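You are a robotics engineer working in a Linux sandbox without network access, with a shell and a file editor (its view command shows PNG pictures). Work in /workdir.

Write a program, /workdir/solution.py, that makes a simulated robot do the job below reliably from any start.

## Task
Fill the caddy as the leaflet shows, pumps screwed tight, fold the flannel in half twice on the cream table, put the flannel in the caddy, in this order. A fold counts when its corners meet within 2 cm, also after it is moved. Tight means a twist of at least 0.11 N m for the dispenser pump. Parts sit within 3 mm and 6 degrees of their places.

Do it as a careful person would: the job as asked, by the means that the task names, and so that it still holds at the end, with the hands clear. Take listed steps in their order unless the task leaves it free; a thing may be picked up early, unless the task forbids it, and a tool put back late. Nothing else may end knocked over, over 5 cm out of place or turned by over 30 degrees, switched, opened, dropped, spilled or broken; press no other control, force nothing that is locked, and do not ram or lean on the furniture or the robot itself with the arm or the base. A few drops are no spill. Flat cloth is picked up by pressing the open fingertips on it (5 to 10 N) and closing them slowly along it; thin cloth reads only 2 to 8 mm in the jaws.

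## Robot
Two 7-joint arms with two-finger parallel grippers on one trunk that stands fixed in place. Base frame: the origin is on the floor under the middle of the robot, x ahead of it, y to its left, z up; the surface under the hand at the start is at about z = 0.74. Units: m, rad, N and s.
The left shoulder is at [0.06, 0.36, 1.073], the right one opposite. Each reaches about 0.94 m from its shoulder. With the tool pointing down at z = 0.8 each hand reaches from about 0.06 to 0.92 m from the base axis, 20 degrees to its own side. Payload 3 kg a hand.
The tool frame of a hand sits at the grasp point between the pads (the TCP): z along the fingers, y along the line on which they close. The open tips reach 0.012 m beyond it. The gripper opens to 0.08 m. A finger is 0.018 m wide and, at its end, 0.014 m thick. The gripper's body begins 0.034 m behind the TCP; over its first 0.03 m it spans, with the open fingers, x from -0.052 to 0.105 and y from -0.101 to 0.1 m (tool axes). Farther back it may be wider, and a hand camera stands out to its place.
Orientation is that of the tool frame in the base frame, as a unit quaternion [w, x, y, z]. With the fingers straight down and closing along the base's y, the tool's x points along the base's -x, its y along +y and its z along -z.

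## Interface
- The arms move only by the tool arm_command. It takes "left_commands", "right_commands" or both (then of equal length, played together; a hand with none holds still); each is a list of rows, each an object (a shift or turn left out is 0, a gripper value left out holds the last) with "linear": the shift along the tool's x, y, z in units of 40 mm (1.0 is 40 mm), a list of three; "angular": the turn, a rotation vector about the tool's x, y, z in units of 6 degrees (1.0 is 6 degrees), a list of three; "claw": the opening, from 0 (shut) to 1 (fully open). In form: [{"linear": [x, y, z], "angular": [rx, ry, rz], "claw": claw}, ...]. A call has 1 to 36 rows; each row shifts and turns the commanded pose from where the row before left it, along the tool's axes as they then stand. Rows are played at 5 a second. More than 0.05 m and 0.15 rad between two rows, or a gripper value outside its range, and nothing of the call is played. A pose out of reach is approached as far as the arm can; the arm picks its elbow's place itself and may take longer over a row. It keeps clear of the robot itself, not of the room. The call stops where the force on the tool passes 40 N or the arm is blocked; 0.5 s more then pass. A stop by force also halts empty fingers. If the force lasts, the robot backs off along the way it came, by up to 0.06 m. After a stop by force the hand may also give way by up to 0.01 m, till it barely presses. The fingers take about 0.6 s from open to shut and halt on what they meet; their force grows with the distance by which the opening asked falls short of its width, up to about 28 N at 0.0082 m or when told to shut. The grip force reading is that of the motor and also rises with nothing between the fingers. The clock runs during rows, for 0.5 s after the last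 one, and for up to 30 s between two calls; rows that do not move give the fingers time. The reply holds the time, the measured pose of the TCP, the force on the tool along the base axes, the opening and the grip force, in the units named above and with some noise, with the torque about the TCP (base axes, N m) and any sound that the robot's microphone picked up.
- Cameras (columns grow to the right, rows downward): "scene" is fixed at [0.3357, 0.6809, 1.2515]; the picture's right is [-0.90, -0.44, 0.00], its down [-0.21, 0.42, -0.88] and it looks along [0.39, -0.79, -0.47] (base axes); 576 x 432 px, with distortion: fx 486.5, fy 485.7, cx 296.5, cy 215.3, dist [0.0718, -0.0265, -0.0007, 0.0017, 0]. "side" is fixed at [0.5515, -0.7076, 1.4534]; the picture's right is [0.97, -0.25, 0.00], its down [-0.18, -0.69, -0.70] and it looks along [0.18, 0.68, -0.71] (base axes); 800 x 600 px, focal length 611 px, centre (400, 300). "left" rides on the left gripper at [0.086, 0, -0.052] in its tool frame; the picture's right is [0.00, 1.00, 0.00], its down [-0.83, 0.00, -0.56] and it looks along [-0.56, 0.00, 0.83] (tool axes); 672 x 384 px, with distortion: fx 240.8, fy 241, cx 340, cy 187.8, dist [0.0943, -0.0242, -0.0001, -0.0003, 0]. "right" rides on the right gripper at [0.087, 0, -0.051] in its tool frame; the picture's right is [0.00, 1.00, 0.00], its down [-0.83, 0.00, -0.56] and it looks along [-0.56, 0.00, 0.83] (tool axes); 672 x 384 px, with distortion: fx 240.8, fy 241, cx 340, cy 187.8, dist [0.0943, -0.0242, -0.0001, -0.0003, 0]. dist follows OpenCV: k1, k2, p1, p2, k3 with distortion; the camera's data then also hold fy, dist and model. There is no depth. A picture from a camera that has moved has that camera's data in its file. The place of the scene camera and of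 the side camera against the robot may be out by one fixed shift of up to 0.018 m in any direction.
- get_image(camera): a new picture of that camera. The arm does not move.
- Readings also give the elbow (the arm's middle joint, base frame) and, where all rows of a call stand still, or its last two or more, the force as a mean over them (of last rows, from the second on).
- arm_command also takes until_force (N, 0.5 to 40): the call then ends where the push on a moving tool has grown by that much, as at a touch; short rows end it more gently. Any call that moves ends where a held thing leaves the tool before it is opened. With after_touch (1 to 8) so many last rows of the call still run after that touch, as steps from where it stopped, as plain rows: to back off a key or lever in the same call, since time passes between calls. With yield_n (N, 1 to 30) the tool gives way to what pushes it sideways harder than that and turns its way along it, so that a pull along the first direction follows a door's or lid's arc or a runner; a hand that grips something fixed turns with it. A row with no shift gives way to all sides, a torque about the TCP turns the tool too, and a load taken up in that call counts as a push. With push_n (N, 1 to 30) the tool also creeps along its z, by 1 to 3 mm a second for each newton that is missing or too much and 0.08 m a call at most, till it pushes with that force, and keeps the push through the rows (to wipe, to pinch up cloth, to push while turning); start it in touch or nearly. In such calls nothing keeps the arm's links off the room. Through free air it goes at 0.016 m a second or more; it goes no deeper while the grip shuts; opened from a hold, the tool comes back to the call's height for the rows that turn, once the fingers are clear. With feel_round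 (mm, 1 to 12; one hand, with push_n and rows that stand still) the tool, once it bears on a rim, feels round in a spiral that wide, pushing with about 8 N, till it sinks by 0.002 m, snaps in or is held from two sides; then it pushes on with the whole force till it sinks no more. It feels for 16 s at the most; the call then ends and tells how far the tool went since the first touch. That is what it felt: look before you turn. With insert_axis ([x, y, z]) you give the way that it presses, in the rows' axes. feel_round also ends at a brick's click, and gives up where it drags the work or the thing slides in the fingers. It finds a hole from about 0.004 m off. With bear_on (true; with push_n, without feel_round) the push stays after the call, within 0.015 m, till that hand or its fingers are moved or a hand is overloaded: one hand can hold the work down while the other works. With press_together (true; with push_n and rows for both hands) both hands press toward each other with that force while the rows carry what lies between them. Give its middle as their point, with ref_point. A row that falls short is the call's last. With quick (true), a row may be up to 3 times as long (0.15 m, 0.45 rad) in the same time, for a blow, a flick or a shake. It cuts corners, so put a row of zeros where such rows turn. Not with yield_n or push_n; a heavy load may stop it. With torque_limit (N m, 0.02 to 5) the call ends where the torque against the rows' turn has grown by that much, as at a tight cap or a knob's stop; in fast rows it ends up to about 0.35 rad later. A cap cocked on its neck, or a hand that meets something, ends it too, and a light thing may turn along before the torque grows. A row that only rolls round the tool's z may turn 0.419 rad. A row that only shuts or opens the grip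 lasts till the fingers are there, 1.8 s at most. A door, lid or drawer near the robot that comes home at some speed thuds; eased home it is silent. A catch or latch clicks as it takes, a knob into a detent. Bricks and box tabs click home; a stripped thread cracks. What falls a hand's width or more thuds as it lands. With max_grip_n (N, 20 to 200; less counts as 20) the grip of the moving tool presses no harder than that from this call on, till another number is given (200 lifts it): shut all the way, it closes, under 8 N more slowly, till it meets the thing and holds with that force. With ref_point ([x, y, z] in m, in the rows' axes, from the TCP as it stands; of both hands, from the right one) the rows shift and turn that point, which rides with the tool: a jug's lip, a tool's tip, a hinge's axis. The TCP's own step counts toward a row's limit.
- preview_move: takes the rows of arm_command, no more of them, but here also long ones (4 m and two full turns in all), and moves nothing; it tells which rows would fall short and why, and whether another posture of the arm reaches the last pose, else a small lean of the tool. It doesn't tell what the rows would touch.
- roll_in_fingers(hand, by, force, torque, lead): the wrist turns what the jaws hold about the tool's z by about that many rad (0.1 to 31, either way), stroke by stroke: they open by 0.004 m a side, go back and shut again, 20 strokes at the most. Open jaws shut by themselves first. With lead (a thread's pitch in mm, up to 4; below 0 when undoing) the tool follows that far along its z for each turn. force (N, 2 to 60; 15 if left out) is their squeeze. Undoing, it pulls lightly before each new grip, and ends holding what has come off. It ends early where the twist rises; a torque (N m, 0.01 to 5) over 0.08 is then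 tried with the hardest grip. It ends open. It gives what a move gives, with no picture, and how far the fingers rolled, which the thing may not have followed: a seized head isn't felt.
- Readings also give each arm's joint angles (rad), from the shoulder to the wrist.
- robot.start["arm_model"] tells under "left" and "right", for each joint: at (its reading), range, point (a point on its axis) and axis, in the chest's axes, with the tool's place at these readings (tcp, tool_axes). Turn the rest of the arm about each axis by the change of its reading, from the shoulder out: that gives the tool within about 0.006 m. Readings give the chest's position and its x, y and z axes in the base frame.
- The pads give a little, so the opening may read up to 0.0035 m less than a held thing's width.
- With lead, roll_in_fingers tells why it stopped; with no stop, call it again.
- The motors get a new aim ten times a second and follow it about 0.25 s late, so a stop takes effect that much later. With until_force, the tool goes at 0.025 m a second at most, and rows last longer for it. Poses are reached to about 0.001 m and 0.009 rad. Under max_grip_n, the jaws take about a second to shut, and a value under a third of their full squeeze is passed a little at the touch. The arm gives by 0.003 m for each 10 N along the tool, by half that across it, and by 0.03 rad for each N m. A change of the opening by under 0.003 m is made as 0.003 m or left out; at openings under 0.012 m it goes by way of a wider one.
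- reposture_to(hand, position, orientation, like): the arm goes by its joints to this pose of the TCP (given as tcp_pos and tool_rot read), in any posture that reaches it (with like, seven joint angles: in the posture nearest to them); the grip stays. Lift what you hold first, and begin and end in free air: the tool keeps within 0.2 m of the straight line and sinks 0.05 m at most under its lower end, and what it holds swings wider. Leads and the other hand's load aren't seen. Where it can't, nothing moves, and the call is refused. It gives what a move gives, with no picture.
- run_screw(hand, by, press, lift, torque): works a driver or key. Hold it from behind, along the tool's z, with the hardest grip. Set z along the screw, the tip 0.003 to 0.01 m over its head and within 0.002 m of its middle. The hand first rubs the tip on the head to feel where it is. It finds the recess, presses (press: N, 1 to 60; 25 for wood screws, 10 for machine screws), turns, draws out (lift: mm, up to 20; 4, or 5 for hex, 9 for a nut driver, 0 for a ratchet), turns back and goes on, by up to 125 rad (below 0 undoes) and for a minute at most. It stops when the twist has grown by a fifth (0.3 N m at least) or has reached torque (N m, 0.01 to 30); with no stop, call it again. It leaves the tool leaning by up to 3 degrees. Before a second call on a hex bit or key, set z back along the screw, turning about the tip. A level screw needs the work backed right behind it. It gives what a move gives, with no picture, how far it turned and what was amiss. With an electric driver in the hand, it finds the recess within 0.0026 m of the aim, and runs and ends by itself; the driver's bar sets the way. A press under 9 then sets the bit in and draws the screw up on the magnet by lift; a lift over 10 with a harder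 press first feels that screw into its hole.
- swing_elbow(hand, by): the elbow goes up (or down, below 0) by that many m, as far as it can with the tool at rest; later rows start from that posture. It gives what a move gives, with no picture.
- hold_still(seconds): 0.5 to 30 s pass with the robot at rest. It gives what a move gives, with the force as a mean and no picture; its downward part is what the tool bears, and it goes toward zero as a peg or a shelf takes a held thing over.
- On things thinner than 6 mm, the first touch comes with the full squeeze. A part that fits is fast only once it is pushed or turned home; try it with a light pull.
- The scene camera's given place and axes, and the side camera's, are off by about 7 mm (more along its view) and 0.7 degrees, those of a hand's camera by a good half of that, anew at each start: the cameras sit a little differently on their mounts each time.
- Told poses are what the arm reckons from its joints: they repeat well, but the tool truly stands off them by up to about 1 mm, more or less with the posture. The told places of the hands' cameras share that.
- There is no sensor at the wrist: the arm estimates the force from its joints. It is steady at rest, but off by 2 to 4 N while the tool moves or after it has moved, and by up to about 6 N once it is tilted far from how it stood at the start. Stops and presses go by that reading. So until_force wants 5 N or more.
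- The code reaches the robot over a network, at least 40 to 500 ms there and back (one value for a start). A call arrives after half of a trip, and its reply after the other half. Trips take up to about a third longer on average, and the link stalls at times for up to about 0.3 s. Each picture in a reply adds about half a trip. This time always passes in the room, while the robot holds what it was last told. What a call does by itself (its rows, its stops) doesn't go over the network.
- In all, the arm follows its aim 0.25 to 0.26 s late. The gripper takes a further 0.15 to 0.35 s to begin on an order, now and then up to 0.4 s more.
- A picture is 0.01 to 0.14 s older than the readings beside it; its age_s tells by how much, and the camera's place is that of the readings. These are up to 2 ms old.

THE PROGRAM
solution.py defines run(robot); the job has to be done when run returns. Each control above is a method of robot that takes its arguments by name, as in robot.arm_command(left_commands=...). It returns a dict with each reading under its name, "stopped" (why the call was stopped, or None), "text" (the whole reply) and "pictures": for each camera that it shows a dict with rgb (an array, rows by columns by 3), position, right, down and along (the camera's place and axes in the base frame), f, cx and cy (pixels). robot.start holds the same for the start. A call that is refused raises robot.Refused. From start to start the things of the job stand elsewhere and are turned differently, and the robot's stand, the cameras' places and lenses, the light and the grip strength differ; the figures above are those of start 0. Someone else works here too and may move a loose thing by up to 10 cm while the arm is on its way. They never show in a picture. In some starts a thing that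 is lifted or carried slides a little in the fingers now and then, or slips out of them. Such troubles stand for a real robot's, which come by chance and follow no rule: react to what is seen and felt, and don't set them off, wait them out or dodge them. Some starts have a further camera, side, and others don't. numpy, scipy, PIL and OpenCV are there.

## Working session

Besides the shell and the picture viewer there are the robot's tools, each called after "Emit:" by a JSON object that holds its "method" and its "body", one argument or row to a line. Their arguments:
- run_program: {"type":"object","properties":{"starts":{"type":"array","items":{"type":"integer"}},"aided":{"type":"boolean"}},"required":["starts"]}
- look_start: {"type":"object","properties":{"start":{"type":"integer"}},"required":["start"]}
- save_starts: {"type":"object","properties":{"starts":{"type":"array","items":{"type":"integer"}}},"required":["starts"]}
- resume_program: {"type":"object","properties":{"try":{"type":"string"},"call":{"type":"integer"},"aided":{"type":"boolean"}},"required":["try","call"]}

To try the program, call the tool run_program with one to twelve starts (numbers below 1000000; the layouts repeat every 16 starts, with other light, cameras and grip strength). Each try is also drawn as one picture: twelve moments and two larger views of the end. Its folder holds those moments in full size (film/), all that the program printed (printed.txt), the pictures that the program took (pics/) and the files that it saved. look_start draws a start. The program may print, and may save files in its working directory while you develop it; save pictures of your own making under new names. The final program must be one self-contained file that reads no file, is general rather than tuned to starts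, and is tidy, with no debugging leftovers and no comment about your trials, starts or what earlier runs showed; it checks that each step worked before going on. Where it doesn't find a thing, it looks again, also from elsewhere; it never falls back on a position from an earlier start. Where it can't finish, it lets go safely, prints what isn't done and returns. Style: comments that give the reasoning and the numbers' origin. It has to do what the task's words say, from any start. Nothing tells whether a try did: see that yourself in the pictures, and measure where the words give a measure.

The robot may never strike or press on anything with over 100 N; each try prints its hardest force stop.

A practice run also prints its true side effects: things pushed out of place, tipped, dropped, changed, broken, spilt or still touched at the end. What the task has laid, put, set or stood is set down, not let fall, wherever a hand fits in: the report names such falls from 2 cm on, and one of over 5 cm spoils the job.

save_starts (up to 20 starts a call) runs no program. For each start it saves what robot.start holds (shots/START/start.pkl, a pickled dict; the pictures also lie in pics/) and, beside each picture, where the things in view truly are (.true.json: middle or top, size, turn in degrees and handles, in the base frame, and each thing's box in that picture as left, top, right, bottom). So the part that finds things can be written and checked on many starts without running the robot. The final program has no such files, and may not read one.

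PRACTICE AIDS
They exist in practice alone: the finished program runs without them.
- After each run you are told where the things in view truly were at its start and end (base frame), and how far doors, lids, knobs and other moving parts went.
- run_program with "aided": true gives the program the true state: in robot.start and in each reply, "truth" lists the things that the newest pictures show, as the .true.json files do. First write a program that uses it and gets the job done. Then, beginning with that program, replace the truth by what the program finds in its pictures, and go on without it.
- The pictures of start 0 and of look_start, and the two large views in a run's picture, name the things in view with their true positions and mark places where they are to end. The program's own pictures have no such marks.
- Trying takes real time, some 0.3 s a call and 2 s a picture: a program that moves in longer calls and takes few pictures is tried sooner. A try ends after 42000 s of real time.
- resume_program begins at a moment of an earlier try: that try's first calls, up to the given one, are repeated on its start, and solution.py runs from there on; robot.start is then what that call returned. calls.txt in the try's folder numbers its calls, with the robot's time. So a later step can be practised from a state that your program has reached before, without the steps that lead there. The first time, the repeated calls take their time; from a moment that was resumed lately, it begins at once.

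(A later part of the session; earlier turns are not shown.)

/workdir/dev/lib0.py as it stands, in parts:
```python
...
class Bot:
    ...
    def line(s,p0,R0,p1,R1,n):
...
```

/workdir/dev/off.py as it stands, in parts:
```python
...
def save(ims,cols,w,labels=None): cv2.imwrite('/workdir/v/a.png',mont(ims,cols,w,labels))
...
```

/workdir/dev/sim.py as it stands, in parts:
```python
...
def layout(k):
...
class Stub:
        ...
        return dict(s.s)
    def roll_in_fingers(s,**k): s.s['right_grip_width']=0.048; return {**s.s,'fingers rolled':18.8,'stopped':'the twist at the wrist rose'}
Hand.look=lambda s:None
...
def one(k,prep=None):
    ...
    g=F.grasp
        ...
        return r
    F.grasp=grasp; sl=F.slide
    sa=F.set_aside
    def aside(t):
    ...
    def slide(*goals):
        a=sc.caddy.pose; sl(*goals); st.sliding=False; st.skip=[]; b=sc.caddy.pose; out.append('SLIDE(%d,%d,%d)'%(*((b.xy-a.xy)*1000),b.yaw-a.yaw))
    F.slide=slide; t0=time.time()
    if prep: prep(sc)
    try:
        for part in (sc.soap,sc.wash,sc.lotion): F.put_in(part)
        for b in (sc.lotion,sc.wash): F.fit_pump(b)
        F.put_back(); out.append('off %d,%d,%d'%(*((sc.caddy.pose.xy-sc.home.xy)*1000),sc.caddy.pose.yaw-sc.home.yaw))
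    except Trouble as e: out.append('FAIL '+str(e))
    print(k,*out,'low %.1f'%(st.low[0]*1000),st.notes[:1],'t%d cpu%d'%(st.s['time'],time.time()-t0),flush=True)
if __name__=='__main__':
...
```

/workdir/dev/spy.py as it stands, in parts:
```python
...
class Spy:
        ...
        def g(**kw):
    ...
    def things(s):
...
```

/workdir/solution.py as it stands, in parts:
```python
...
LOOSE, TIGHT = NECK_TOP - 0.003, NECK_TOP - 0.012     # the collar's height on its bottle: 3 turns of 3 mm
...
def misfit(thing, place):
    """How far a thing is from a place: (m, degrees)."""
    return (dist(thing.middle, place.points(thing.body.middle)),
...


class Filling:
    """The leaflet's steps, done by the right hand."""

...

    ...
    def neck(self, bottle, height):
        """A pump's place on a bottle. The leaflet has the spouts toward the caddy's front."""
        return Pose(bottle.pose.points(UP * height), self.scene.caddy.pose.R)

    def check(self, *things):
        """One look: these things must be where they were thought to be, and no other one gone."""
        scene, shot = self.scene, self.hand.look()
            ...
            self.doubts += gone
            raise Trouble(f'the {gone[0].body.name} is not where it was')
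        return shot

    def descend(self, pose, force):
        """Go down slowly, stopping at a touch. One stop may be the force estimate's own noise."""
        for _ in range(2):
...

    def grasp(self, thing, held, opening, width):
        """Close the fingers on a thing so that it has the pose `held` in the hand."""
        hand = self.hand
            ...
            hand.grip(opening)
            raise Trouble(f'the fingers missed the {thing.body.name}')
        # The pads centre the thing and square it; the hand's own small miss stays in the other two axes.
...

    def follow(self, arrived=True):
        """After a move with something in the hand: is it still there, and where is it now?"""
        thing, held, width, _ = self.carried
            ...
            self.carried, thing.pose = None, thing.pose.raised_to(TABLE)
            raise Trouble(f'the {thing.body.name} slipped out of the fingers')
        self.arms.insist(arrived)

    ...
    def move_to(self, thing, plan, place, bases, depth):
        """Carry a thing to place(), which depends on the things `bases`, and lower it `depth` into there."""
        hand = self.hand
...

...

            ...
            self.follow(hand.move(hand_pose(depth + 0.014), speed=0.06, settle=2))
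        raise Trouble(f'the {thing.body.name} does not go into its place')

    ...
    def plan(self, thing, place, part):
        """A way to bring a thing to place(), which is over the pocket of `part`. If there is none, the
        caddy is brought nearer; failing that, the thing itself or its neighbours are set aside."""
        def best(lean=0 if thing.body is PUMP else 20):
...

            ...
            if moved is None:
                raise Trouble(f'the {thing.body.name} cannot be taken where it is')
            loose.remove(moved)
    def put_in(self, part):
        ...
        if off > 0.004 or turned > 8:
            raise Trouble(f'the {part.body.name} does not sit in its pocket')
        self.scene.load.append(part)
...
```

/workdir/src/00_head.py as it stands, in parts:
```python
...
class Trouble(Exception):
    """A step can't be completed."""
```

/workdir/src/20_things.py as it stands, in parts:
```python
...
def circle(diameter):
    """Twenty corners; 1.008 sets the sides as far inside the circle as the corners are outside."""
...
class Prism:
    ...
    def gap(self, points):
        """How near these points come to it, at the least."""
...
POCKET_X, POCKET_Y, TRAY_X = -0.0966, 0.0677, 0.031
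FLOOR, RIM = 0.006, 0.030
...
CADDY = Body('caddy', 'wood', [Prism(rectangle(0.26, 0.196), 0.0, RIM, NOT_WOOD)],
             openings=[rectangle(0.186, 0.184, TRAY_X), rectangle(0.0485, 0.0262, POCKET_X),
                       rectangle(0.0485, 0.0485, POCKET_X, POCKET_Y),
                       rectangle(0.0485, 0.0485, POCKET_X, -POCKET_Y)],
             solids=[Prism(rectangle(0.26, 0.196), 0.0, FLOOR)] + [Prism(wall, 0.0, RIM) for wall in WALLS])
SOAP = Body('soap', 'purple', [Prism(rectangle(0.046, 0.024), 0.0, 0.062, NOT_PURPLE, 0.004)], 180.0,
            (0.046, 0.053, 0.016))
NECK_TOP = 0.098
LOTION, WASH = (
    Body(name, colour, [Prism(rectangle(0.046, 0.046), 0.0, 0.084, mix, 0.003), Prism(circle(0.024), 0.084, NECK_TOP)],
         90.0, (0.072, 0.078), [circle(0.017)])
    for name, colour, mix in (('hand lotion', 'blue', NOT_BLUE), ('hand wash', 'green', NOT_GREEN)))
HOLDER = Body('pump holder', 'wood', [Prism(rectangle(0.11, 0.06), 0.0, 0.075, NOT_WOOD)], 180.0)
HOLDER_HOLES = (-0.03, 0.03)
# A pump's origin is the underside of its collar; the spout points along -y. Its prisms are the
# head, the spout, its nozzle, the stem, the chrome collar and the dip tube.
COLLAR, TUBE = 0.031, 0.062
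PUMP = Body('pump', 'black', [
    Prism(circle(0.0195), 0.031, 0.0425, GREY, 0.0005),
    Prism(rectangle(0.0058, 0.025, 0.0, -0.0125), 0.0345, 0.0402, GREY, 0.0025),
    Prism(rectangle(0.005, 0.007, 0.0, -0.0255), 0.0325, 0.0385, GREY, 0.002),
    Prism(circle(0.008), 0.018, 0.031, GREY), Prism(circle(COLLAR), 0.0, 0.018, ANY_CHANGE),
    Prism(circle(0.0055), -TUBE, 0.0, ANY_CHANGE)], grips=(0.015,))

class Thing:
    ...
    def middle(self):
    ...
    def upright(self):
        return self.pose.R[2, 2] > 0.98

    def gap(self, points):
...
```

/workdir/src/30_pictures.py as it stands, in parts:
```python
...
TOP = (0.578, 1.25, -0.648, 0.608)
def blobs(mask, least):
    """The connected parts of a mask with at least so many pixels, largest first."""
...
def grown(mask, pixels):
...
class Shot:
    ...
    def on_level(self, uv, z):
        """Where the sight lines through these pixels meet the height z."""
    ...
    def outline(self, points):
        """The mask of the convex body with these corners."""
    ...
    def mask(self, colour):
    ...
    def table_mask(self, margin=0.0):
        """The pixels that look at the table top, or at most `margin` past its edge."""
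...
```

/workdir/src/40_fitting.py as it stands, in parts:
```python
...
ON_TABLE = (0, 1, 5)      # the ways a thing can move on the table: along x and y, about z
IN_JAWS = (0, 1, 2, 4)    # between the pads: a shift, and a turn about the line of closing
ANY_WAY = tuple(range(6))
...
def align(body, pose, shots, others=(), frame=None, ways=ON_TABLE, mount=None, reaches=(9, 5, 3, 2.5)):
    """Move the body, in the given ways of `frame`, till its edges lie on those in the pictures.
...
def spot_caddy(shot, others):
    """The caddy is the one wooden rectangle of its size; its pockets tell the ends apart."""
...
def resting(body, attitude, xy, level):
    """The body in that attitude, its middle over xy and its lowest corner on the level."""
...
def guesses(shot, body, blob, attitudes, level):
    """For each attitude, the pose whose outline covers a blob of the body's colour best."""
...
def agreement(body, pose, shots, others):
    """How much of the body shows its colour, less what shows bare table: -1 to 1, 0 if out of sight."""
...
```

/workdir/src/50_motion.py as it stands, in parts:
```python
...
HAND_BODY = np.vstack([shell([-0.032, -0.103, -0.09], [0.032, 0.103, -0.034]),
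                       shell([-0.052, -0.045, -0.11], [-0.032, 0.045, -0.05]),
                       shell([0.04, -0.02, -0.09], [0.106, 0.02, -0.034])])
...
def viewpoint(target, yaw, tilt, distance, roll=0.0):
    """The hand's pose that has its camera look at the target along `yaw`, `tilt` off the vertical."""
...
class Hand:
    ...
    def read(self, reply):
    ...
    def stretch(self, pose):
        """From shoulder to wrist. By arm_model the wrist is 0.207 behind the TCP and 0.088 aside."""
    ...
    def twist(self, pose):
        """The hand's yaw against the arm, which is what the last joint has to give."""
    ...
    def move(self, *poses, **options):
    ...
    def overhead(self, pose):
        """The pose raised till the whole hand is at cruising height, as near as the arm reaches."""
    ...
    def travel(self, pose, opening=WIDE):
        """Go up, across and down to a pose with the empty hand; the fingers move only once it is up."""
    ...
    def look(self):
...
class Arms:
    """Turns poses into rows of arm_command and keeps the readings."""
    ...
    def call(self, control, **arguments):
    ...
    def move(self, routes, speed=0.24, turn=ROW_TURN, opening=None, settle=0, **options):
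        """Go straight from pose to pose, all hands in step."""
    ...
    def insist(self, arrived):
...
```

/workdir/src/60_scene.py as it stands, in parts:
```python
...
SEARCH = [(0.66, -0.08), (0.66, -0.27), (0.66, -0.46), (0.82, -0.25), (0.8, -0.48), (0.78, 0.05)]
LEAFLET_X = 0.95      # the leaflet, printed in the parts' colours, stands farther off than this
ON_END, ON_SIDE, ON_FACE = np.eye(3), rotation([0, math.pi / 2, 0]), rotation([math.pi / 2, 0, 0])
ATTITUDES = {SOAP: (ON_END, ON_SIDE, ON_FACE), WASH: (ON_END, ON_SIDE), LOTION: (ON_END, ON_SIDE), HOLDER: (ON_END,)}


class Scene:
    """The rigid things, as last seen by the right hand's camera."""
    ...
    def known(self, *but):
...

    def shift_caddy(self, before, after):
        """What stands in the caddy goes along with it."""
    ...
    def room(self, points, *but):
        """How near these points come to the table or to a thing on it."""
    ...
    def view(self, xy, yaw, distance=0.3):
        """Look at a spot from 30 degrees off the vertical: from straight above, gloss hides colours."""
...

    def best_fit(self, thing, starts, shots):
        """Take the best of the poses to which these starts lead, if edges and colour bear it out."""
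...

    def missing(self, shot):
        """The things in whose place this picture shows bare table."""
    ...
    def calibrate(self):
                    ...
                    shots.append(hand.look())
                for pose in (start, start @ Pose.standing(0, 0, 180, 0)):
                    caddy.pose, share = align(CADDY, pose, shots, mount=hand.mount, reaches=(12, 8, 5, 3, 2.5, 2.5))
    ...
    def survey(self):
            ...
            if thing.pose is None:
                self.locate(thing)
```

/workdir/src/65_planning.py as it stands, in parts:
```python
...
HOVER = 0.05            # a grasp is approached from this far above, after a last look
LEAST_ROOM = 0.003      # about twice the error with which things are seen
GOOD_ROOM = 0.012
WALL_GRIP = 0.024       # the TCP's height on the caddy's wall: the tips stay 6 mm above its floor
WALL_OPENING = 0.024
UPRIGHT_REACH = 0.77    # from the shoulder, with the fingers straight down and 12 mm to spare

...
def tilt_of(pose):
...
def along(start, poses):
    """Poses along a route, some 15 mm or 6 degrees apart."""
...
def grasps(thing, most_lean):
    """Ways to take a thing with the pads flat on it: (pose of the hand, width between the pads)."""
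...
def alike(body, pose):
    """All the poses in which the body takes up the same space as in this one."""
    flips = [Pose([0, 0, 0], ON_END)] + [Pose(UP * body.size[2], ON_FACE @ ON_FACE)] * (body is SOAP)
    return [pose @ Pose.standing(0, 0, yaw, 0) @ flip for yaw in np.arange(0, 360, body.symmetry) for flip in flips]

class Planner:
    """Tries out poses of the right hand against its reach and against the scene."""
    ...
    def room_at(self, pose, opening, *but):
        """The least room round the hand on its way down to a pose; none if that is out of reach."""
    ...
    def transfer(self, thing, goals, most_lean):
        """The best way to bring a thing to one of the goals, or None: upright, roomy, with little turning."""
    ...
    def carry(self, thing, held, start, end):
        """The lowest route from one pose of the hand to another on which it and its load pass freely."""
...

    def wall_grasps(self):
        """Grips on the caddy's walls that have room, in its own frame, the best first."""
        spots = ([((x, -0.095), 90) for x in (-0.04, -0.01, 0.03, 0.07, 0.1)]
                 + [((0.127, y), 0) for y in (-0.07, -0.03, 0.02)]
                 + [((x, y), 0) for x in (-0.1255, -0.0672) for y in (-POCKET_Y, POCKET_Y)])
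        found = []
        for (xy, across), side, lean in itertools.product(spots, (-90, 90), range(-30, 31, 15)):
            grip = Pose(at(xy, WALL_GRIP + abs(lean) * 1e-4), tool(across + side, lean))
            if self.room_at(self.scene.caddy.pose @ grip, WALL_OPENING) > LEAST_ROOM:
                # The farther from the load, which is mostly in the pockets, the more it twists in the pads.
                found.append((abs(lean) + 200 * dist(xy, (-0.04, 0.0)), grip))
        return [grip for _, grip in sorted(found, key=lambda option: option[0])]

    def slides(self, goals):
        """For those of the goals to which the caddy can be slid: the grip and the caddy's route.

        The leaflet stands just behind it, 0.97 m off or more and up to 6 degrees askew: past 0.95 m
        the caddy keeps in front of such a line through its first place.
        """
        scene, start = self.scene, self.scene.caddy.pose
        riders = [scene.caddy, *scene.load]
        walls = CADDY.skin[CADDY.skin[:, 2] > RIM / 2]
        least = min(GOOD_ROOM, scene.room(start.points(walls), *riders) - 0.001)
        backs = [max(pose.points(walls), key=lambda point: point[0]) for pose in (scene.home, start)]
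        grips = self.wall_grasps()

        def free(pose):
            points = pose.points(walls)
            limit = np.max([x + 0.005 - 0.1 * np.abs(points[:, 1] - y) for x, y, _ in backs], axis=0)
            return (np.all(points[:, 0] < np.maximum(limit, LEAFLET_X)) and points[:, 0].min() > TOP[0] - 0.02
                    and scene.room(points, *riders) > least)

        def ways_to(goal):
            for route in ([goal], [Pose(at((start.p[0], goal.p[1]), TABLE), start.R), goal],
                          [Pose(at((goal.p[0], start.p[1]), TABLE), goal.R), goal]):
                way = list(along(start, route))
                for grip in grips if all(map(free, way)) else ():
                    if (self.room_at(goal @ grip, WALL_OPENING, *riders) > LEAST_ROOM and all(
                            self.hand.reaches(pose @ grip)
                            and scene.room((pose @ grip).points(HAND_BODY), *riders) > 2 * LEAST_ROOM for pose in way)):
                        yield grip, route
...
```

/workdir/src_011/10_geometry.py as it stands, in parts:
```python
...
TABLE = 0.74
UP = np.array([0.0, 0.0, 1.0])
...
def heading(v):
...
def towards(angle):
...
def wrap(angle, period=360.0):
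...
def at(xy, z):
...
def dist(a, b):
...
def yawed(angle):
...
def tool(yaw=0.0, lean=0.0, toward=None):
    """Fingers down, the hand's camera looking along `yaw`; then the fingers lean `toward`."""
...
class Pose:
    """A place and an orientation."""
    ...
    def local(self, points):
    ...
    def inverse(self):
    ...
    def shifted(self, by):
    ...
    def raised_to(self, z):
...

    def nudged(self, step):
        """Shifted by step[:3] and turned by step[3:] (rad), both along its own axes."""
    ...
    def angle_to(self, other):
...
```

```bash
cd /workdir && cp -r src src_013 && python3 - <<'E'
import re
def sub(f,a,b):
    s=open(f).read(); assert s.count(a)==1,(f,a,s.count(a)); open(f,'w').write(s.replace(a,b))
sub('src/20_things.py',"return self.pose.R[2, 2] > 0.98","return abs(self.pose.R[2, 2]) > 0.98")
sub('src/20_things.py',"HOLDER_HOLES = (-0.03, 0.03)\n","")
sub('src/20_things.py',"COLLAR, TUBE = 0.031, 0.062\n","COLLAR, TUBE = 0.031, 0.062\nLOOSE, TIGHT = NECK_TOP - 0.003, NECK_TOP - 0.012     # the collar's height on its bottle\n")
f='src/60_scene.py'
sub(f,"""ATTITUDES = {SOAP: (ON_END, ON_SIDE, ON_FACE), WASH: (ON_END, ON_SIDE), LOTION: (ON_END, ON_SIDE), HOLDER: (ON_END,)}
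""","""# How each may rest on a flat top. A fallen pump rolls on its collar till the spout touches.
ATTITUDES = {SOAP: (ON_END, ON_SIDE, ON_FACE), WASH: (ON_END, ON_SIDE), LOTION: (ON_END, ON_SIDE), HOLDER: (ON_END,),
             PUMP: (ON_SIDE @ yawed(27), ON_SIDE @ yawed(153))}
REST = {'left': Pose([0.5, 0.36, 1.03], tool()), 'right': Pose([0.5, -0.33, 1.03], tool(30))}
""")
s=open(f).read()
a=s.index("    def best_fit("); b=s.index("    def missing(")
s=s[:a]+'''    def best_fit(self, thing, starts, shots, freedoms=(ON_TABLE,)):
        """Take the best of the poses to which these starts lead, if edges and colour bear it out."""
        others, best = self.known(thing), (0.0, None)
        for start, ways in itertools.product(starts, freedoms):
            pose, share = align(thing.body, start, shots, others, ways=ways)
            colour = agreement(thing.body, pose, shots, others)
            # A fit that is free to tilt always does a little better, so it has to do clearly better.
            score = share + colour - 0.15 * (ways == ANY_WAY)
            if share > 0.5 and colour > 0.4 and score > best[0]:
                best = score, pose
        thing.pose = best[1] or thing.pose
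        return best[1] is not None

    def confirm(self, thing, shots):
        """Whether the thing is still about where it was; its pose is refined."""
        return self.best_fit(thing, [thing.pose], shots)

    def spot(self, thing, shots):
        """Search these pictures for the thing. A part seen before may have fallen and lean on something."""
        body, others = thing.body, self.known(thing)
        starts = [thing.pose] * (thing.pose is not None)
        freedoms = (ON_TABLE, ANY_WAY) if starts and body.grips else (ON_TABLE,)
        for shot in shots:
            if body is CADDY:
                starts.append(spot_caddy(shot, others)[0])
                continue
            free = shot.mask(body.colour) & shot.table_mask(0.03 if body is not HOLDER else 0.0)
            for other in others:
                if other.body.colour == body.colour:
                    free &= ~grown(shot.outline(other.pose.points(other.body.coloured)), 3)
            for blob in blobs(grown(free, 1), 120)[:3]:
                starts += [pose for pose in self.guess(shot, body, blob) if pose.p[0] < LEAFLET_X]
        return self.best_fit(thing, starts, shots, freedoms)

    def guess(self, shot, body, blob):
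        """How the body may rest where this blob shows: on the table, in the caddy; a pump in a hole too."""
        ground = self.caddy.pose.local(shot.on_level(np.argwhere(blob).mean(0)[::-1], TABLE + RIM))
        found = guesses(shot, body, blob, ATTITUDES[body], TABLE + FLOOR * all(np.abs(ground[:2]) < CADDY.size[:2] / 2))
        for collar in (HOLDER.size[2], FLOOR + LOOSE) if body is PUMP else ():
            found += guesses(shot, body, blob, [ON_END], TABLE + collar - TUBE)
        return found

    def locate(self, thing):
        """Find the thing in two pictures from different sides: where it was, else anywhere."""
        for xy in ([] if thing.pose is None else [thing.middle[:2]]) + SEARCH:
            for _ in range(2):
                if not self.spot(thing, [self.view(xy, yaw) for yaw in (-35, 35)]):
                    break
                if dist(thing.middle[:2], xy) < 0.12:
                    return
                xy = thing.middle[:2]
        raise Trouble(f'the {thing.body.name} was not found')

'''+s[b:]
s+='''    def calibrate_by_caddy(self, hand):
        """The other camera's mount, from the caddy, whose place is known by now."""
        for _ in range(3):
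            self.hand.travel(Pose([0.45, -0.5, 1.05], tool()))
            shots = []
            for roll in (45, 0, -45):
                hand.travel(hand.overhead(viewpoint(self.caddy.middle, -50, 50, 0.44, roll)))
                shots.append(hand.look())
            hand.travel(REST[hand.name])
            if align(CADDY, self.caddy.pose, shots, self.known(self.caddy), ways=(), mount=hand.mount,
                     reaches=(9, 6, 4, 2.5, 2.5))[1] > 0.6:
                return
            hand.mount[:] = 0.0
            self.locate(self.caddy)
        raise Trouble('the two cameras do not agree on the caddy')


'''
s=s.replace("                self.locate(thing)\n\n\n    def calibrate_by","                self.locate(thing)\n\n    def calibrate_by")
open(f,'w').write(s)

f='src/65_planning.py'
s=open(f).read()
a=s.index("    def wall_grasps(")
s=s[:a]+'''    def wall_grasps(self):
        """Grips on the caddy's walls that have room, in its own frame, the most upright first."""
        spots = ([((x, -0.095), 90) for x in (-0.04, -0.01, 0.03, 0.07, 0.1)]
                 + [((0.127, y), 0) for y in (-0.07, -0.03, 0.0, 0.03)]
                 + [((x, y), 0) for x in (-0.1255, -0.0672) for y in (-POCKET_Y, POCKET_Y)])
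        grips = [Pose(at(xy, WALL_GRIP + abs(lean) * 1e-4), tool(across + side, lean))
                 for lean, (xy, across), side in itertools.product((0, 15, -15, 30, -30), spots, (-90, 90))]
        return [grip for grip in grips if self.room_at(self.scene.caddy.pose @ grip, WALL_OPENING) > LEAST_ROOM]

    def prying(self, grips, way):
        """For each grip, the most that the table's friction twists the wall in it on this way (kg m).

        The caddy weighs about 0.3 kg and each part 0.15 kg; its weight is spread about 0.09 m round
        its centre. Friction is shared between shift and turn in the ratio of the two.
        """
        load = 0.15 * sum(thing.body is not PUMP for thing in self.scene.load)
        centre, spread = np.array([POCKET_X * load / (0.3 + load), 0.0, 0.0]), 0.09
        shifts = np.array([a.local(b.points(centre)) - centre for a, b in zip(way, way[1:])])
        turns = np.radians(wrap(np.diff([pose.yaw for pose in way])))
        twists = spread ** 2 * turns + np.cross(np.array([[centre - grip.p] for grip in grips]), shifts)[..., 2]
        return (0.3 + load) * np.abs(twists / (np.hypot(np.linalg.norm(shifts, axis=1), spread * turns) + 1e-9)).max(1)

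    def caddy_places(self):
        """Places for the caddy: about its own, and toward the robot and its left."""
        home = self.scene.home
        return [Pose.standing(*(home.xy + [dx, dy]), home.yaw + turn) for dx, dy, turn in itertools.product(
            np.arange(0.0, -0.19, -0.02), (-0.035, -0.02, *np.arange(0.0, 0.22, 0.03)), range(-15, 76, 15))]

    def slides(self, goals):
        """For those of the goals to which the caddy can be slid: the grip and the caddy's route.

        The leaflet stands just behind it, 0.97 m off or more and up to 6 degrees askew: past 0.95 m
        the caddy keeps in front of such a line through its first place.
        """
        scene, start = self.scene, self.scene.caddy.pose
        riders = [scene.caddy, *scene.load]
        walls = CADDY.skin[CADDY.skin[:, 2] > RIM / 2]
        least = min(GOOD_ROOM, scene.room(start.points(walls), *riders) - 0.001)
        backs = [max(pose.points(walls), key=lambda point: point[0]) for pose in (scene.home, start)]
        grips = self.wall_grasps()

        def free(pose):
            points = pose.points(walls)
            limit = np.max([x + 0.005 - 0.1 * np.abs(points[:, 1] - y) for x, y, _ in backs], axis=0)
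            return (np.all(points[:, 0] < np.maximum(limit, LEAFLET_X)) and points[:, 0].min() > TOP[0] - 0.02
                    and scene.room(points, *riders) > least)

        def ways_to(goal):
            for route in ([goal], [Pose(at((start.p[0], goal.p[1]), TABLE), start.R), goal],
                          [Pose(at((goal.p[0], start.p[1]), TABLE), goal.R), goal]):
                way = [start, *along(start, route)]
                firm = sorted((pry + tilt_of(grip) / 1500, k) for k, (grip, pry)
                              in enumerate(zip(grips, self.prying(grips, way))) if pry < MOST_PRYING)
                for grip in [grips[k] for _, k in firm] if firm and all(map(free, way)) else ():
                    if (self.room_at(goal @ grip, WALL_OPENING, *riders) > LEAST_ROOM and all(
                            self.hand.reaches(pose @ grip)
                            and scene.room((pose @ grip).points(HAND_BODY), *riders) > 2 * LEAST_ROOM for pose in way)):
                        yield grip, route

        for goal in filter(free, goals if grips else ()):
            yield from itertools.islice(ways_to(goal), 1)

    def set_aside(self, thing):
        """A way to stand a thing on the spot that is farthest from all else. A fallen one whose top
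        points away is out of reach for that; it is laid there with its top sideways or nearer."""
        spots = [at(xy, TABLE + 0.02) for xy in itertools.product((0.62, 0.66, 0.7), np.arange(-0.6, 0.15, 0.03))
                 if dist(xy, self.hand.shoulder[:2]) < UPRIGHT_REACH - 0.03]
        others, R = self.scene.known(thing) + self.scene.heaps, thing.pose.R
        spot = max(spots, key=lambda p: min(other.gap(p[None]) for other in others))[:2]
        outward = self.hand.outward(spot)
        standing = [pose for turn in (0, 45, 90, 135) if thing.body is not PUMP
                    for pose in alike(thing.body, Pose.standing(*spot, outward + turn))]
        lying = [resting(thing.body, yawed(outward + turn - heading(R[:, 2])) @ R, spot, TABLE)
                 for turn in range(90, 271, 45) if not thing.upright]
        return self.transfer(thing, standing, 60) or self.transfer(thing, lying, 60)


'''
s=s.replace("UPRIGHT_REACH = 0.77 ","MOST_PRYING = 0.03      # kg m: more than this twists the wall out of a grip of 20 N\nUPRIGHT_REACH = 0.77 ")
open(f,'w').write(s)
E
cat > src/70_filling.py <<'E'
# ---------------------------------------------------------------------------------------------
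# Filling the caddy
# ---------------------------------------------------------------------------------------------
LEAD = 0.003                                      # the thread's pitch
THREAD = (LOOSE - TIGHT) / LEAD * 2 * math.pi     # rad: three whole turns, so the spout ends as it began
TWIST = 0.2                                       # N m: well over the 0.11 asked for, as the arm only estimates it
# Where a part lands on a rim, it is tried again so far beside (in the hand's axes).
PROBES = np.array([(0, 0), (0, 0), (2, 0), (-2, 0), (0, 2), (0, -2), (3.5, 0), (-3.5, 0)]) / 1000

Load = collections.namedtuple('Load', 'thing held width origin')


def misfit(thing, place):
    """How far a thing is from a place: (m, degrees)."""
    return (dist(thing.middle, place.points(thing.body.middle)),
            min(thing.pose.angle_to(pose) for pose in alike(thing.body, place)))


class Filling:
    """The leaflet's steps, done by the right hand."""

    def __init__(self, arms, scene):
        self.arms, self.scene, self.hand = arms, scene, scene.hand
        self.planner = Planner(scene)
        self.carried = None       # the Load in the hand
        self.doubts = set()       # things to be located again after a trouble
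        self.pockets = {scene.soap: 0.0, scene.wash: -POCKET_Y, scene.lotion: POCKET_Y}

    def pocket(self, part):
        return self.scene.caddy.pose @ Pose.standing(POCKET_X, self.pockets[part], 0.0, FLOOR)

    def neck(self, bottle, height):
        """A pump's place on a bottle. The leaflet has the spouts toward the caddy's front."""
        return Pose(bottle.pose.points(UP * height), self.scene.caddy.pose.R)

    def check(self, *things):
        """One look: these things must be where they were thought to be, and no other one gone."""
        scene, shot = self.scene, self.hand.look()
        before = [thing.pose for thing in things]
        gone = [thing for thing, pose in zip(things, before)
                if not scene.confirm(thing, [shot]) or misfit(thing, pose)[0] > 0.008]
        for thing, pose in zip(things, before) if gone else ():
            thing.pose = pose
        gone += [thing for thing in scene.missing(shot) if not self.carried or thing is not self.carried.thing]
        if gone:
            self.doubts.update(gone)
            raise Trouble(f'the {gone[0].body.name} is not where it was')
        return shot

    def descend(self, pose, force):
        """Go down slowly, stopping at a touch. One stop may be the force estimate's own noise."""
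        for _ in range(2):
            if self.hand.move(pose, speed=0.025, settle=1, until_force=force):
                return True
            if self.hand.pose.p[2] - pose.p[2] < 0.008:
                break
        return False

    def grasp(self, thing, held, opening, width):
        """Close the fingers on a thing so that it has the pose `held` in the hand."""
        hand = self.hand
        hand.travel((thing.pose @ held.inverse()).shifted(UP * HOVER), opening)
        self.check(thing)
        self.doubts.add(thing)
        pose = thing.pose @ held.inverse()
        if not self.descend(pose, 8):
            self.doubts.update(self.scene.loose())
            raise Trouble(f'the hand met something on its way to the {thing.body.name}')
        hand.grip(0.0)
        if abs(hand.width - width) > 0.0045:
            hand.grip(opening)
            raise Trouble(f'the fingers missed the {thing.body.name}')
        # The pads centre the thing and square it; the hand's own small miss stays in the other two axes.
        return held.shifted(hand.pose.local(pose.p) * [1, 0, 1])

    def follow(self, arrived=True):
        """After a move with something in the hand: is it still there, and where is it now?"""
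        thing = self.carried.thing
        thing.pose = self.hand.pose @ self.carried.held
        if self.hand.width < self.carried.width - 0.007:
            self.carried, thing.pose = None, resting(thing.body, thing.pose.R, thing.middle[:2], TABLE)
            self.doubts.update(self.scene.loose())
            raise Trouble(f'the {thing.body.name} slipped out of the fingers')
        self.arms.insist(arrived)

    def refit_in_hand(self, shot):
        """Follow a slide in the fingers. One picture can't well tell sinking from other shifts, so
        a plain sinking is preferred; a change under 2.5 mm is within the fit's own error."""
        thing, held = self.carried[:2]
        fits = []
        for frame, ways, bonus in ((None, (2,), 0.2), (self.hand.pose, IN_JAWS, 0.0)):
            for sunk in (0.0, 0.006, 0.012):
                pose, share = align(thing.body, thing.pose.shifted(-UP * sunk), [shot], self.scene.known(thing),
                                    frame, ways, reaches=(10, 6, 4, 2.5))
                fits += [(share + bonus - 5 * sunk, pose)] * (share > 0.55)
        pose = max(fits, key=lambda fit: fit[0], default=(0, thing.pose))[1]
        if np.abs(pose.points(thing.body.corners) - thing.pose.points(thing.body.corners)).max() > 0.0025:
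            seen = self.hand.pose.inverse() @ pose
            self.carried = self.carried._replace(held=seen.shifted([0.0, held.p[1] - seen.p[1], 0.0]))
            self.follow()

    def move_to(self, thing, plan, place, bases, depth):
        """Carry a thing to place(), which depends on the things `bases`, and lower it `depth` into there."""
        hand = self.hand
        variant = place().inverse() @ plan.goal
        self.carried = Load(thing, self.grasp(thing, plan.held, plan.opening, plan.width), plan.width, thing.pose)

        def hand_pose(above):
            return (place() @ variant @ self.carried.held.inverse()).shifted(UP * above)

        route = self.planner.carry(thing, self.carried.held, hand.pose, hand_pose(depth + 0.014))
        self.follow(hand.move(route[0], speed=0.08))
        self.follow(hand.move(*route[1:], speed=0.14, turn=6, settle=2))
        for probe in PROBES:
            self.refit_in_hand(self.check(*bases))
            aside = at(towards(hand.pose.yaw) * probe[0] + towards(hand.pose.yaw + 90) * probe[1], 0.0)
            self.follow(hand.move(hand_pose(depth + 0.01).shifted(aside), speed=0.04, turn=3, settle=1))
            self.descend(hand_pose(-0.005).shifted(aside), 6)
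            self.follow()
            if hand.pose.p[2] - hand_pose(0.0).p[2] < 0.009:
                return
            self.follow(hand.move(hand_pose(depth + 0.014), speed=0.06, settle=2))
        raise Trouble(f'the {thing.body.name} does not go into its place')

    def release(self, pose):
        """Let go of the load, which is taken to stand at this pose."""
        self.hand.grip(self.carried.width + 0.01)
        self.carried.thing.pose, self.carried = pose, None

    def set_back(self):
        """Stand what is in the hand, if anything, where it came from."""
        if self.carried:
            thing, held, _, origin = self.carried
            pose = origin @ held.inverse()
            try:
                self.hand.move(*self.planner.carry(thing, held, self.hand.pose, pose.shifted(UP * 0.012)), speed=0.08)
                self.descend(pose.shifted(-UP * 0.004), 6)
            finally:
                self.release(origin)

    def recover(self):
        self.set_back()
        scene = self.scene
        for thing in sorted(self.doubts, key=scene.things.index):
            before = thing.pose
            scene.locate(thing)
            if thing is scene.caddy:
                scene.shift_caddy(before, thing.pose)
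            self.doubts.remove(thing)

    def slide_to(self, goals, works=lambda: True):
        """Slide the caddy by one of its walls to the first of the goals that it can get to and where
        works() holds. Tells whether there was one."""
        scene, hand, start = self.scene, self.hand, self.scene.caddy.pose
        for grip, route in itertools.islice(self.planner.slides(goals), 12):
            scene.shift_caddy(start, route[-1])
            good = works()
            scene.shift_caddy(route[-1], start)
            if good:
                self.grasp(scene.caddy, grip.inverse(), WALL_OPENING, 0.007)
                height = hand.pose.p[2]
                hand.move(*[(pose @ grip).raised_to(height) for pose in along(scene.caddy.pose, route)],
                          speed=0.07, turn=3, settle=1)
                reached = hand.pose @ grip.inverse()
                scene.shift_caddy(start, Pose.standing(*reached.xy, reached.yaw))
                hand.grip(WALL_OPENING)
                self.recover()
                return True
        return False

    def bring_within_reach(self, part, works=lambda: True):
        """Slide the caddy so that this part's pocket comes into upright reach; if it can be, the
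        pockets that take pumps too."""
        start = self.scene.caddy.pose

        def beyond(pose):
            return np.array([max(dist(pose.points([POCKET_X, y, 0.0])[:2], self.hand.shoulder[:2]) - UPRIGHT_REACH, 0.0)
                             for y in (self.pockets[part], -POCKET_Y, POCKET_Y)])

        def cost(pose):
            return (beyond(pose) @ [20, 4, 4] + 0.3 * beyond(pose).any() + dist(pose.p, start.p)
                    + pose.angle_to(start) / 400)

        nearer = [pose for pose in self.planner.caddy_places() if beyond(pose)[0] < 0.6 * beyond(start)[0]]
        return self.slide_to(sorted(nearer, key=cost), works)

    def set_aside(self, thing):
        """Move a loose part to a free spot, where it can be taken from any side."""
        plan = self.planner.set_aside(thing)
        if plan:
            self.move_to(thing, plan, lambda: plan.goal, [], 0.0)
            self.release(plan.goal)
            self.recover()
        return plan is not None

    def plan(self, thing, place, part):
        """A way to bring a thing to place(), which is over the pocket of `part`. If there is none, the
        caddy is brought nearer; failing that, the thing itself or its neighbours are set aside."""
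        def best(most_lean=20):
            if thing.body is not PUMP:
                return self.planner.transfer(thing, alike(thing.body, place()), most_lean)
            if thing.upright:
                return self.planner.transfer(thing, [place()], 0)
            return self.planner.transfer(thing, [place().turned(yaw) for yaw in range(0, 360, 30)], 60)

        movable = sorted((other for other in self.scene.loose() if other in self.pockets or not other.upright),
                         key=lambda other: dist(other.middle, thing.middle))
        for _ in range(8):
            plan = best() or (self.bring_within_reach(part, best) and best()) or best(40)
            if plan:
                return plan
            if not self.bring_within_reach(part):
                moved = next(filter(self.set_aside, movable), None)
                if moved is None:
                    break
                movable.remove(moved)
        raise Trouble(f'the {thing.body.name} cannot be taken where it is')

    def look_over(self, thing, place, *bases):
        """Lift the hand off a thing, and tell how far that is from place()."""
        self.hand.travel(self.hand.overhead(self.hand.pose))
        self.check(*bases, thing)
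        return misfit(thing, place())

    def put_in(self, part):
        def place():
            return self.pocket(part)

        for _ in range(2):
            if not part.upright:
                self.set_aside(part)
        off, turned = misfit(part, place())
        if off > 0.004 or turned > 8:
            self.move_to(part, self.plan(part, place, part), place, [self.scene.caddy], RIM - FLOOR)
            self.release(place())
            off, turned = self.look_over(part, place, self.scene.caddy)
        # The pocket's play is within the 3 mm and 6 degrees allowed; the rest is the look's own error.
        if off > 0.004 or turned > 8:
            raise Trouble(f'the {part.body.name} does not sit in its pocket')
        self.scene.load.append(part)
        self.doubts.clear()

    def screw(self, by, **options):
        """Roll the pump so far (rad), or till it is tight or off. One call lasts a minute at most."""
        rolled = 0.0
        for _ in range(3):
            reply = self.arms.call('roll_in_fingers', hand=self.hand.name, by=math.copysign(abs(by) - rolled, by),
                                   force=15, lead=math.copysign(LEAD * 1000, by), **options)
            rolled += abs(reply['fingers rolled'])
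            if self.arms.stopped or rolled > abs(by) - 0.5:
                break
        return rolled

    def fit_pump(self, bottle):
        scene, hand = self.scene, self.hand
        pump = min((pump for pump in scene.pumps if pump not in scene.load),
                   key=lambda pump: (not pump.upright, dist(pump.middle, bottle.middle)))

        def place():
            return self.neck(bottle, LOOSE)

        self.move_to(pump, self.plan(pump, place, bottle), place, [scene.caddy, bottle], TUBE)
        # The wrist rolls about its own axis, so pump and hand must both stand square on the neck.
        square = (pump.pose.p[2] - place().p[2] < 0.0022 and dist(self.carried.held.xy, 0.0) < 0.002
                  and tilt_of(hand.pose) < 2 and misfit(pump, place())[1] < 5)
        if not square:
            self.release(Pose(place().p, pump.pose.R))
            raise Trouble('the pump has to be gripped anew')
        self.carried = None
        rolled = self.screw(THREAD + 9, torque=TWIST)
        if 'twist' not in (self.arms.stopped or '') or rolled < THREAD - 4:
            self.screw(-min(rolled, THREAD) - 3)
            hand.grip(COLLAR + 0.016)
            pump.pose = place()
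            raise Trouble('the pump did not run down its thread')
        pump.pose = self.neck(bottle, TIGHT)
        scene.load.append(pump)
        self.doubts.clear()

    def put_back(self):
        """Slide the caddy home, in legs that the grip can bear. The fold needs room beside the
        bottles, so the caddy may stop up to 35 mm to the right."""
        home, caddy, pockets = self.scene.home, self.scene.caddy, [POCKET_X, 0.0, 0.0]

        def cost(pose):
            intrusion = max(pose.points([POCKET_X, -POCKET_Y, 0.0])[1] + 0.13, 0.0)
            return (2 * intrusion + dist(pose.points(pockets), home.points(pockets)) + pose.angle_to(home) / 500
                    + 0.05 * (dist(pose.p, home.p) > 0.039))

        for _ in range(5):
            better = [pose for pose in self.planner.caddy_places() if cost(pose) < cost(caddy.pose) - 0.025]
            if not self.slide_to(sorted(better, key=cost)):
                break
        if dist(caddy.pose.p, home.p) > 0.046 or caddy.pose.angle_to(home) > 25:
            print('The caddy could not be slid all the way back.')


E
python3 - <<'E'
def sub(f,a,b):
    s=open(f).read(); assert s.count(a)==1,(f,a,s.count(a)); open(f,'w').write(s.replace(a,b))
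sub('/workdir/src/60_scene.py','''    def shift_caddy(''','''    def loose(self):
        return self.known(*self.load)

    def shift_caddy(''')
sub('/workdir/src/10_geometry.py','''    def nudged(''','''    def turned(self, angle):
        return Pose(self.p, self.R @ yawed(angle))

    def nudged(''')
sub('/workdir/src/60_scene.py',"start @ Pose.standing(0, 0, 180, 0)","start.turned(180)")
sub('/workdir/src/65_planning.py',"pose @ Pose.standing(0, 0, yaw, 0) @ flip","pose.turned(yaw) @ flip")
sub('/workdir/dev/sim.py',"HOLDER_HOLES","(-0.03,0.03)")
sub('/workdir/dev/sim.py',"F.grasp=grasp; sl=F.slide\n","F.grasp=grasp; sl=F.slide_to\n")
sub('/workdir/dev/sim.py',"""        a=sc.caddy.pose; sl(*goals); st.sliding=False; st.skip=[]; b=sc.caddy.pose; out.append('SLIDE(%d,%d,%d)'%(*((b.xy-a.xy)*1000),b.yaw-a.yaw))
    F.slide=slide;""","""        a=sc.caddy.pose; r=sl(*goals); st.sliding=False; st.skip=[]; b=sc.caddy.pose
        if r: out.append('SLIDE(%d,%d,%d)'%(*((b.xy-a.xy)*1000),b.yaw-a.yaw))
        return r
    F.slide_to=slide;""")
sub('/workdir/dev/sim.py',"""        for b in (sc.lotion,sc.wash): F.fit_pump(b)
""","""        for b in (sc.lotion,sc.wash):
            try: F.fit_pump(b)
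            except Trouble as e: out.append('RE'); F.recover(); F.fit_pump(b)
""")
E
tail -25 src/60_scene.py | head -12; (./py dev/sim.py 'range(0,16,2)' > /tmp/s0.txt 2>&1 & ./py dev/sim.py 'range(1,16,2)' > /tmp/s1.txt 2>&1; wait); sort -n /tmp/s0.txt /tmp/s1.txt
```

```text
            shots = [self.view(xy, yaw) for yaw in (-35, 35)]
            for thing in self.things:
                if thing.pose is None and self.spot(thing, shots) and dist(thing.middle[:2], xy) > 0.14:
                    thing.pose = None
        for thing in self.things:
            if thing.pose is None:
                self.locate(thing)

    def calibrate_by_caddy(self, hand):
        """The other camera's mount, from the caddy, whose place is known by now."""
        for _ in range(3):
            self.hand.travel(Pose([0.45, -0.5, 1.05], tool()))
0 SLIDE(-20,-35,15) soap 9/64 wash 0/-14 tion 9/-90 RE FAIL the pump cannot be taken where it is low 4.1 [] t72 cpu14
1 soap 0/-101 wash 0/-5 tion 10/-73 SLIDE(-39,120,14) SLIDE(-20,-30,0) RE FAIL the pump cannot be taken where it is low 4.1 [] t86 cpu14
2 SLIDE(-40,-19,14) soap 0/-8 wash 0/-106 tion 0/2 ASIDE SLIDE(-59,-15,0) tion 0/0 RE FAIL the pump cannot be taken where it is low 5.0 [] t102 cpu21
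3 soap 19/74 wash 0/48 tion 0/-19 ASIDE SLIDE(-119,0,0) tion 0/0 RE FAIL the pump cannot be taken where it is low 9.6 [] t91 cpu18
4 soap 19/-9 ASIDE soap 9/-89 wash 0/-6 tion 0/-18 ASIDE FAIL the hand lotion cannot be taken where it is low 10.4 [] t69 cpu22
5 soap 9/-110 wash 0/-18 tion 0/-80 ASIDE SLIDE(-99,0,0) tion 0/0 RE FAIL the pump cannot be taken where it is low 10.6 [] t90 cpu19
6 soap 19/-87 wash 0/6 SLIDE(-59,-19,15) tion 10/0 SLIDE(-40,-15,0) RE FAIL the pump cannot be taken where it is low 4.1 [] t83 cpu12
7 soap 19/-88 wash 0/-13 SLIDE(-59,-34,0) tion 10/-96 SLIDE(-60,15,-15) RE FAIL the pump cannot be taken where it is low 4.1 [] t84 cpu12
8 soap 19/-111 wash 0/57 tion 0/-21 ASIDE SLIDE(-140,29,0) tion 0/0 RE FAIL the pump cannot be taken where it is low 9.6 [] t92 cpu17
9 soap 0/52 wash 0/-94 SLIDE(-99,209,14) tion 0/-71 SLIDE(0,-29,0) RE FAIL the pump cannot be taken where it is low 5.0 [] t90 cpu13
10 soap 9/-53 wash 0/-8 SLIDE(-40,-34,15) tion 9/-74 SLIDE(-39,0,-15) RE FAIL the pump cannot be taken where it is low 6.3 [] t89 cpu13
11 SLIDE(0,-35,30) soap 9/37 wash 0/6 tion 0/31 ASIDE SLIDE(-120,65,-44) tion 10/0 SLIDE(0,-30,15) RE FAIL the pump cannot be taken where it is low 3.6 [] t110 cpu27
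12 SLIDE(-40,30,29) soap 10/61 wash 0/-89 SLIDE(-20,-50,0) tion 0/11 ASIDE SLIDE(-59,0,0) tion 0/0 RE FAIL the pump cannot be taken where it is low 10.6 [] t114 cpu31
13 soap 0/77 wash 0/-15 tion 0/-72 ASIDE FAIL the hand lotion cannot be taken where it is low 5.0 [] t56 cpu14
14 SLIDE(-40,-20,14) soap 0/-74 wash 0/-3 tion 9/53 ASIDE FAIL the hand lotion cannot be taken where it is low 3.0 [] t64 cpu27
15 SLIDE(-20,0,0) soap 29/-43 wash 0/-4 tion 0/-103 ASIDE FAIL the hand lotion cannot be taken where it is low 3.8 [] t72 cpu22
```

```bash
cd /workdir && cat > /tmp/a.py <<'E'
from sim import *
t0=Planner.transfer
def tr(s,t,g,l):
    r=t0(s,t,g,l)
    if t.body is PUMP and not hasattr(s,'x'):
        s.x=1
        for gr,w in grasps(t,l):
            put=g[0]@(gr.inverse()@t.pose).inverse()
            print(gr.p,round(s.hand.twist(gr)),s.room_at(gr,w+0.01,t),put.p,round(s.hand.twist(put)),s.hand.stretch(put),s.room_at(put,w+0.01,t))
    return r
Planner.transfer=tr
one(9)
E
./py /tmp/a.py; grep -n "^TIGHT\|^LOOSE\|TIGHT =" src/*.py
```

```text
[ 0.63 -0.36  0.83] -180 0.0 [0.75 0.   0.86] -178 0.6908213599685953 0.0
[ 0.63 -0.36  0.83] 0 0.002999999999999961 [0.75 0.   0.86] 2 0.6908213599685953 0.008300532814361536
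[ 0.63 -0.36  0.83] 150 0.0 [0.75 0.   0.86] 152 0.6908213599685953 0.0
[ 0.63 -0.36  0.83] -30 0.002999999999999961 [0.75 0.   0.86] -28 0.6908213599685953 0.00852482729462998
[ 0.63 -0.36  0.83] -150 0.0 [0.75 0.   0.86] -148 0.6908213599685953 0.0
[ 0.63 -0.36  0.83] 30 0.002999999999999961 [0.75 0.   0.86] 32 0.6908213599685953 0.00852482729462996
9 soap 0/52 wash 0/-94 SLIDE(-99,209,14) tion 0/-71 SLIDE(0,-29,0) RE FAIL the pump cannot be taken where it is low 5.0 [] t90 cpu14
src/20_things.py:116:LOOSE, TIGHT = NECK_TOP - 0.003, NECK_TOP - 0.012     # the collar's height on its bottle
```

```bash
cd /workdir && sed -i 's/grips=(0.015,))/grips=(0.0155,))/' src/20_things.py && cat > /tmp/both.sh <<'E'
#!/bin/bash
cd /workdir; f=${3:-dev/sim.py}
./py $f "range($1,$2,2)" > /tmp/s0.txt 2>&1 & ./py $f "range($1+1,$2,2)" > /tmp/s1.txt 2>&1; wait; sort -n /tmp/s0.txt /tmp/s1.txt
E
chmod +x /tmp/both.sh; /tmp/both.sh 0 16
```

```text
0 SLIDE(-20,-35,15) soap 9/64 wash 0/-14 tion 9/-90 RE FAIL the pump cannot be taken where it is low 4.1 [] t72 cpu14
The caddy could not be slid all the way back.
1 soap 0/-101 wash 0/-5 tion 10/-73 SLIDE(-120,210,0) pump 0/-6 pump 0/0 SLIDE(120,-209,0) off 0,0,0 low 3.4 [] t135 cpu8
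2 SLIDE(-40,-19,14) soap 0/-8 wash 0/-106 tion 0/2 ASIDE SLIDE(-59,-15,0) tion 0/0 pump 0/16 pump 0/22 SLIDE(99,34,-15) off 0,0,0 low 3.5 [] t153 cpu19
3 soap 19/74 wash 0/48 tion 0/-19 ASIDE SLIDE(-119,0,0) tion 0/0 pump 0/6 pump 0/11 SLIDE(99,0,15) off -20,0,15 low 3.5 [] t143 cpu16
4 soap 19/-9 ASIDE soap 9/-89 wash 0/-6 tion 0/-18 ASIDE FAIL the hand lotion cannot be taken where it is low 10.4 [] t69 cpu22
5 soap 9/-110 wash 0/-18 tion 0/-80 ASIDE SLIDE(-99,0,0) tion 0/0 pump 0/2 pump 0/7 SLIDE(99,30,15) SLIDE(-20,-30,-15) off -20,0,0 low 3.5 [] t154 cpu18
6 soap 19/-87 wash 0/6 SLIDE(-59,-19,15) tion 10/0 SLIDE(-40,-15,0) pump 0/2 pump 0/7 SLIDE(99,34,-15) off 0,0,0 low 3.4 [] t137 cpu8
7 soap 19/-88 wash 0/-13 SLIDE(-59,-34,0) tion 10/-96 SLIDE(-60,15,-15) pump 0/26 pump 0/2 SLIDE(120,0,14) off 0,-20,0 low 3.4 [] t137 cpu9
8 soap 19/-111 wash 0/57 tion 0/-21 ASIDE SLIDE(-140,29,0) tion 0/0 pump 0/8 pump 0/13 SLIDE(140,0,0) off 0,29,0 low 3.4 [] t144 cpu15
9 soap 0/52 wash 0/-94 SLIDE(-99,209,14) tion 0/-71 pump 0/0 pump 0/6 SLIDE(79,-209,-14) off -20,0,0 low 3.4 [] t134 cpu9
10 soap 9/-53 wash 0/-8 SLIDE(-40,-34,15) tion 9/-74 SLIDE(-39,0,-15) pump 0/21 pump 0/27 SLIDE(79,0,0) off 0,-34,0 low 3.5 [] t141 cpu9
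11 SLIDE(0,-35,30) soap 9/37 wash 0/6 tion 0/31 ASIDE SLIDE(-120,65,-44) tion 10/0 SLIDE(0,-30,15) RE FAIL the pump cannot be taken where it is low 3.6 [] t110 cpu27
12 SLIDE(-40,30,29) soap 10/61 wash 0/-89 SLIDE(-20,-50,0) tion 0/11 ASIDE SLIDE(-59,0,0) tion 0/0 pump 0/-4 pump 0/1 SLIDE(119,19,0) off 0,0,29 low 3.4 [] t165 cpu27
13 soap 0/77 wash 0/-15 tion 0/-72 ASIDE FAIL the hand lotion cannot be taken where it is low 5.0 [] t56 cpu14
14 SLIDE(-40,-20,14) soap 0/-74 wash 0/-3 tion 9/53 ASIDE FAIL the hand lotion cannot be taken where it is low 3.0 [] t64 cpu25
15 SLIDE(-20,0,0) soap 29/-43 wash 0/-4 tion 0/-103 ASIDE FAIL the hand lotion cannot be taken where it is low 3.8 [] t72 cpu20
```

```bash
cd /workdir && cat > dev/top.py <<'E'
from sim import *
def top(sc,extra=()):
    im=np.full((420,520,3),255,np.uint8); P=lambda p:(int((0.25-p[1])*600),int((1.1-p[0])*600))
    cv2.line(im,P((0.565,1)),P((0.565,-1)),(0,0,0)); cv2.line(im,P((0.95,1)),P((0.95,-1)),(200,200,200))
    cv2.circle(im,P(sc.hand.shoulder),int(0.77*600),(0,0,255))
    for t in sc.known()+list(extra):
        c={'wood':(0,100,200),'purple':(160,0,160),'blue':(255,0,0),'green':(0,160,0),'black':(0,0,0)}[t.body.colour]
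        for s in t.body.solids: cv2.polylines(im,[cv2.convexHull(np.array([P(p) for p in t.pose.points(s.corners)]))],True,c)
    return im
if __name__=='__main__':
    ims=[]
    for k in range(16):
        st=Stub(k); A=Arms(st); sc=Scene(A.right)
        for t,p in zip(sc.things,layout(k)): t.pose=p
        ims.append(top(sc)[40:360,100:520])
    save(ims,4,420,[str(k) for k in range(16)])
E
./py dev/top.py
```

```text
(no output)
```

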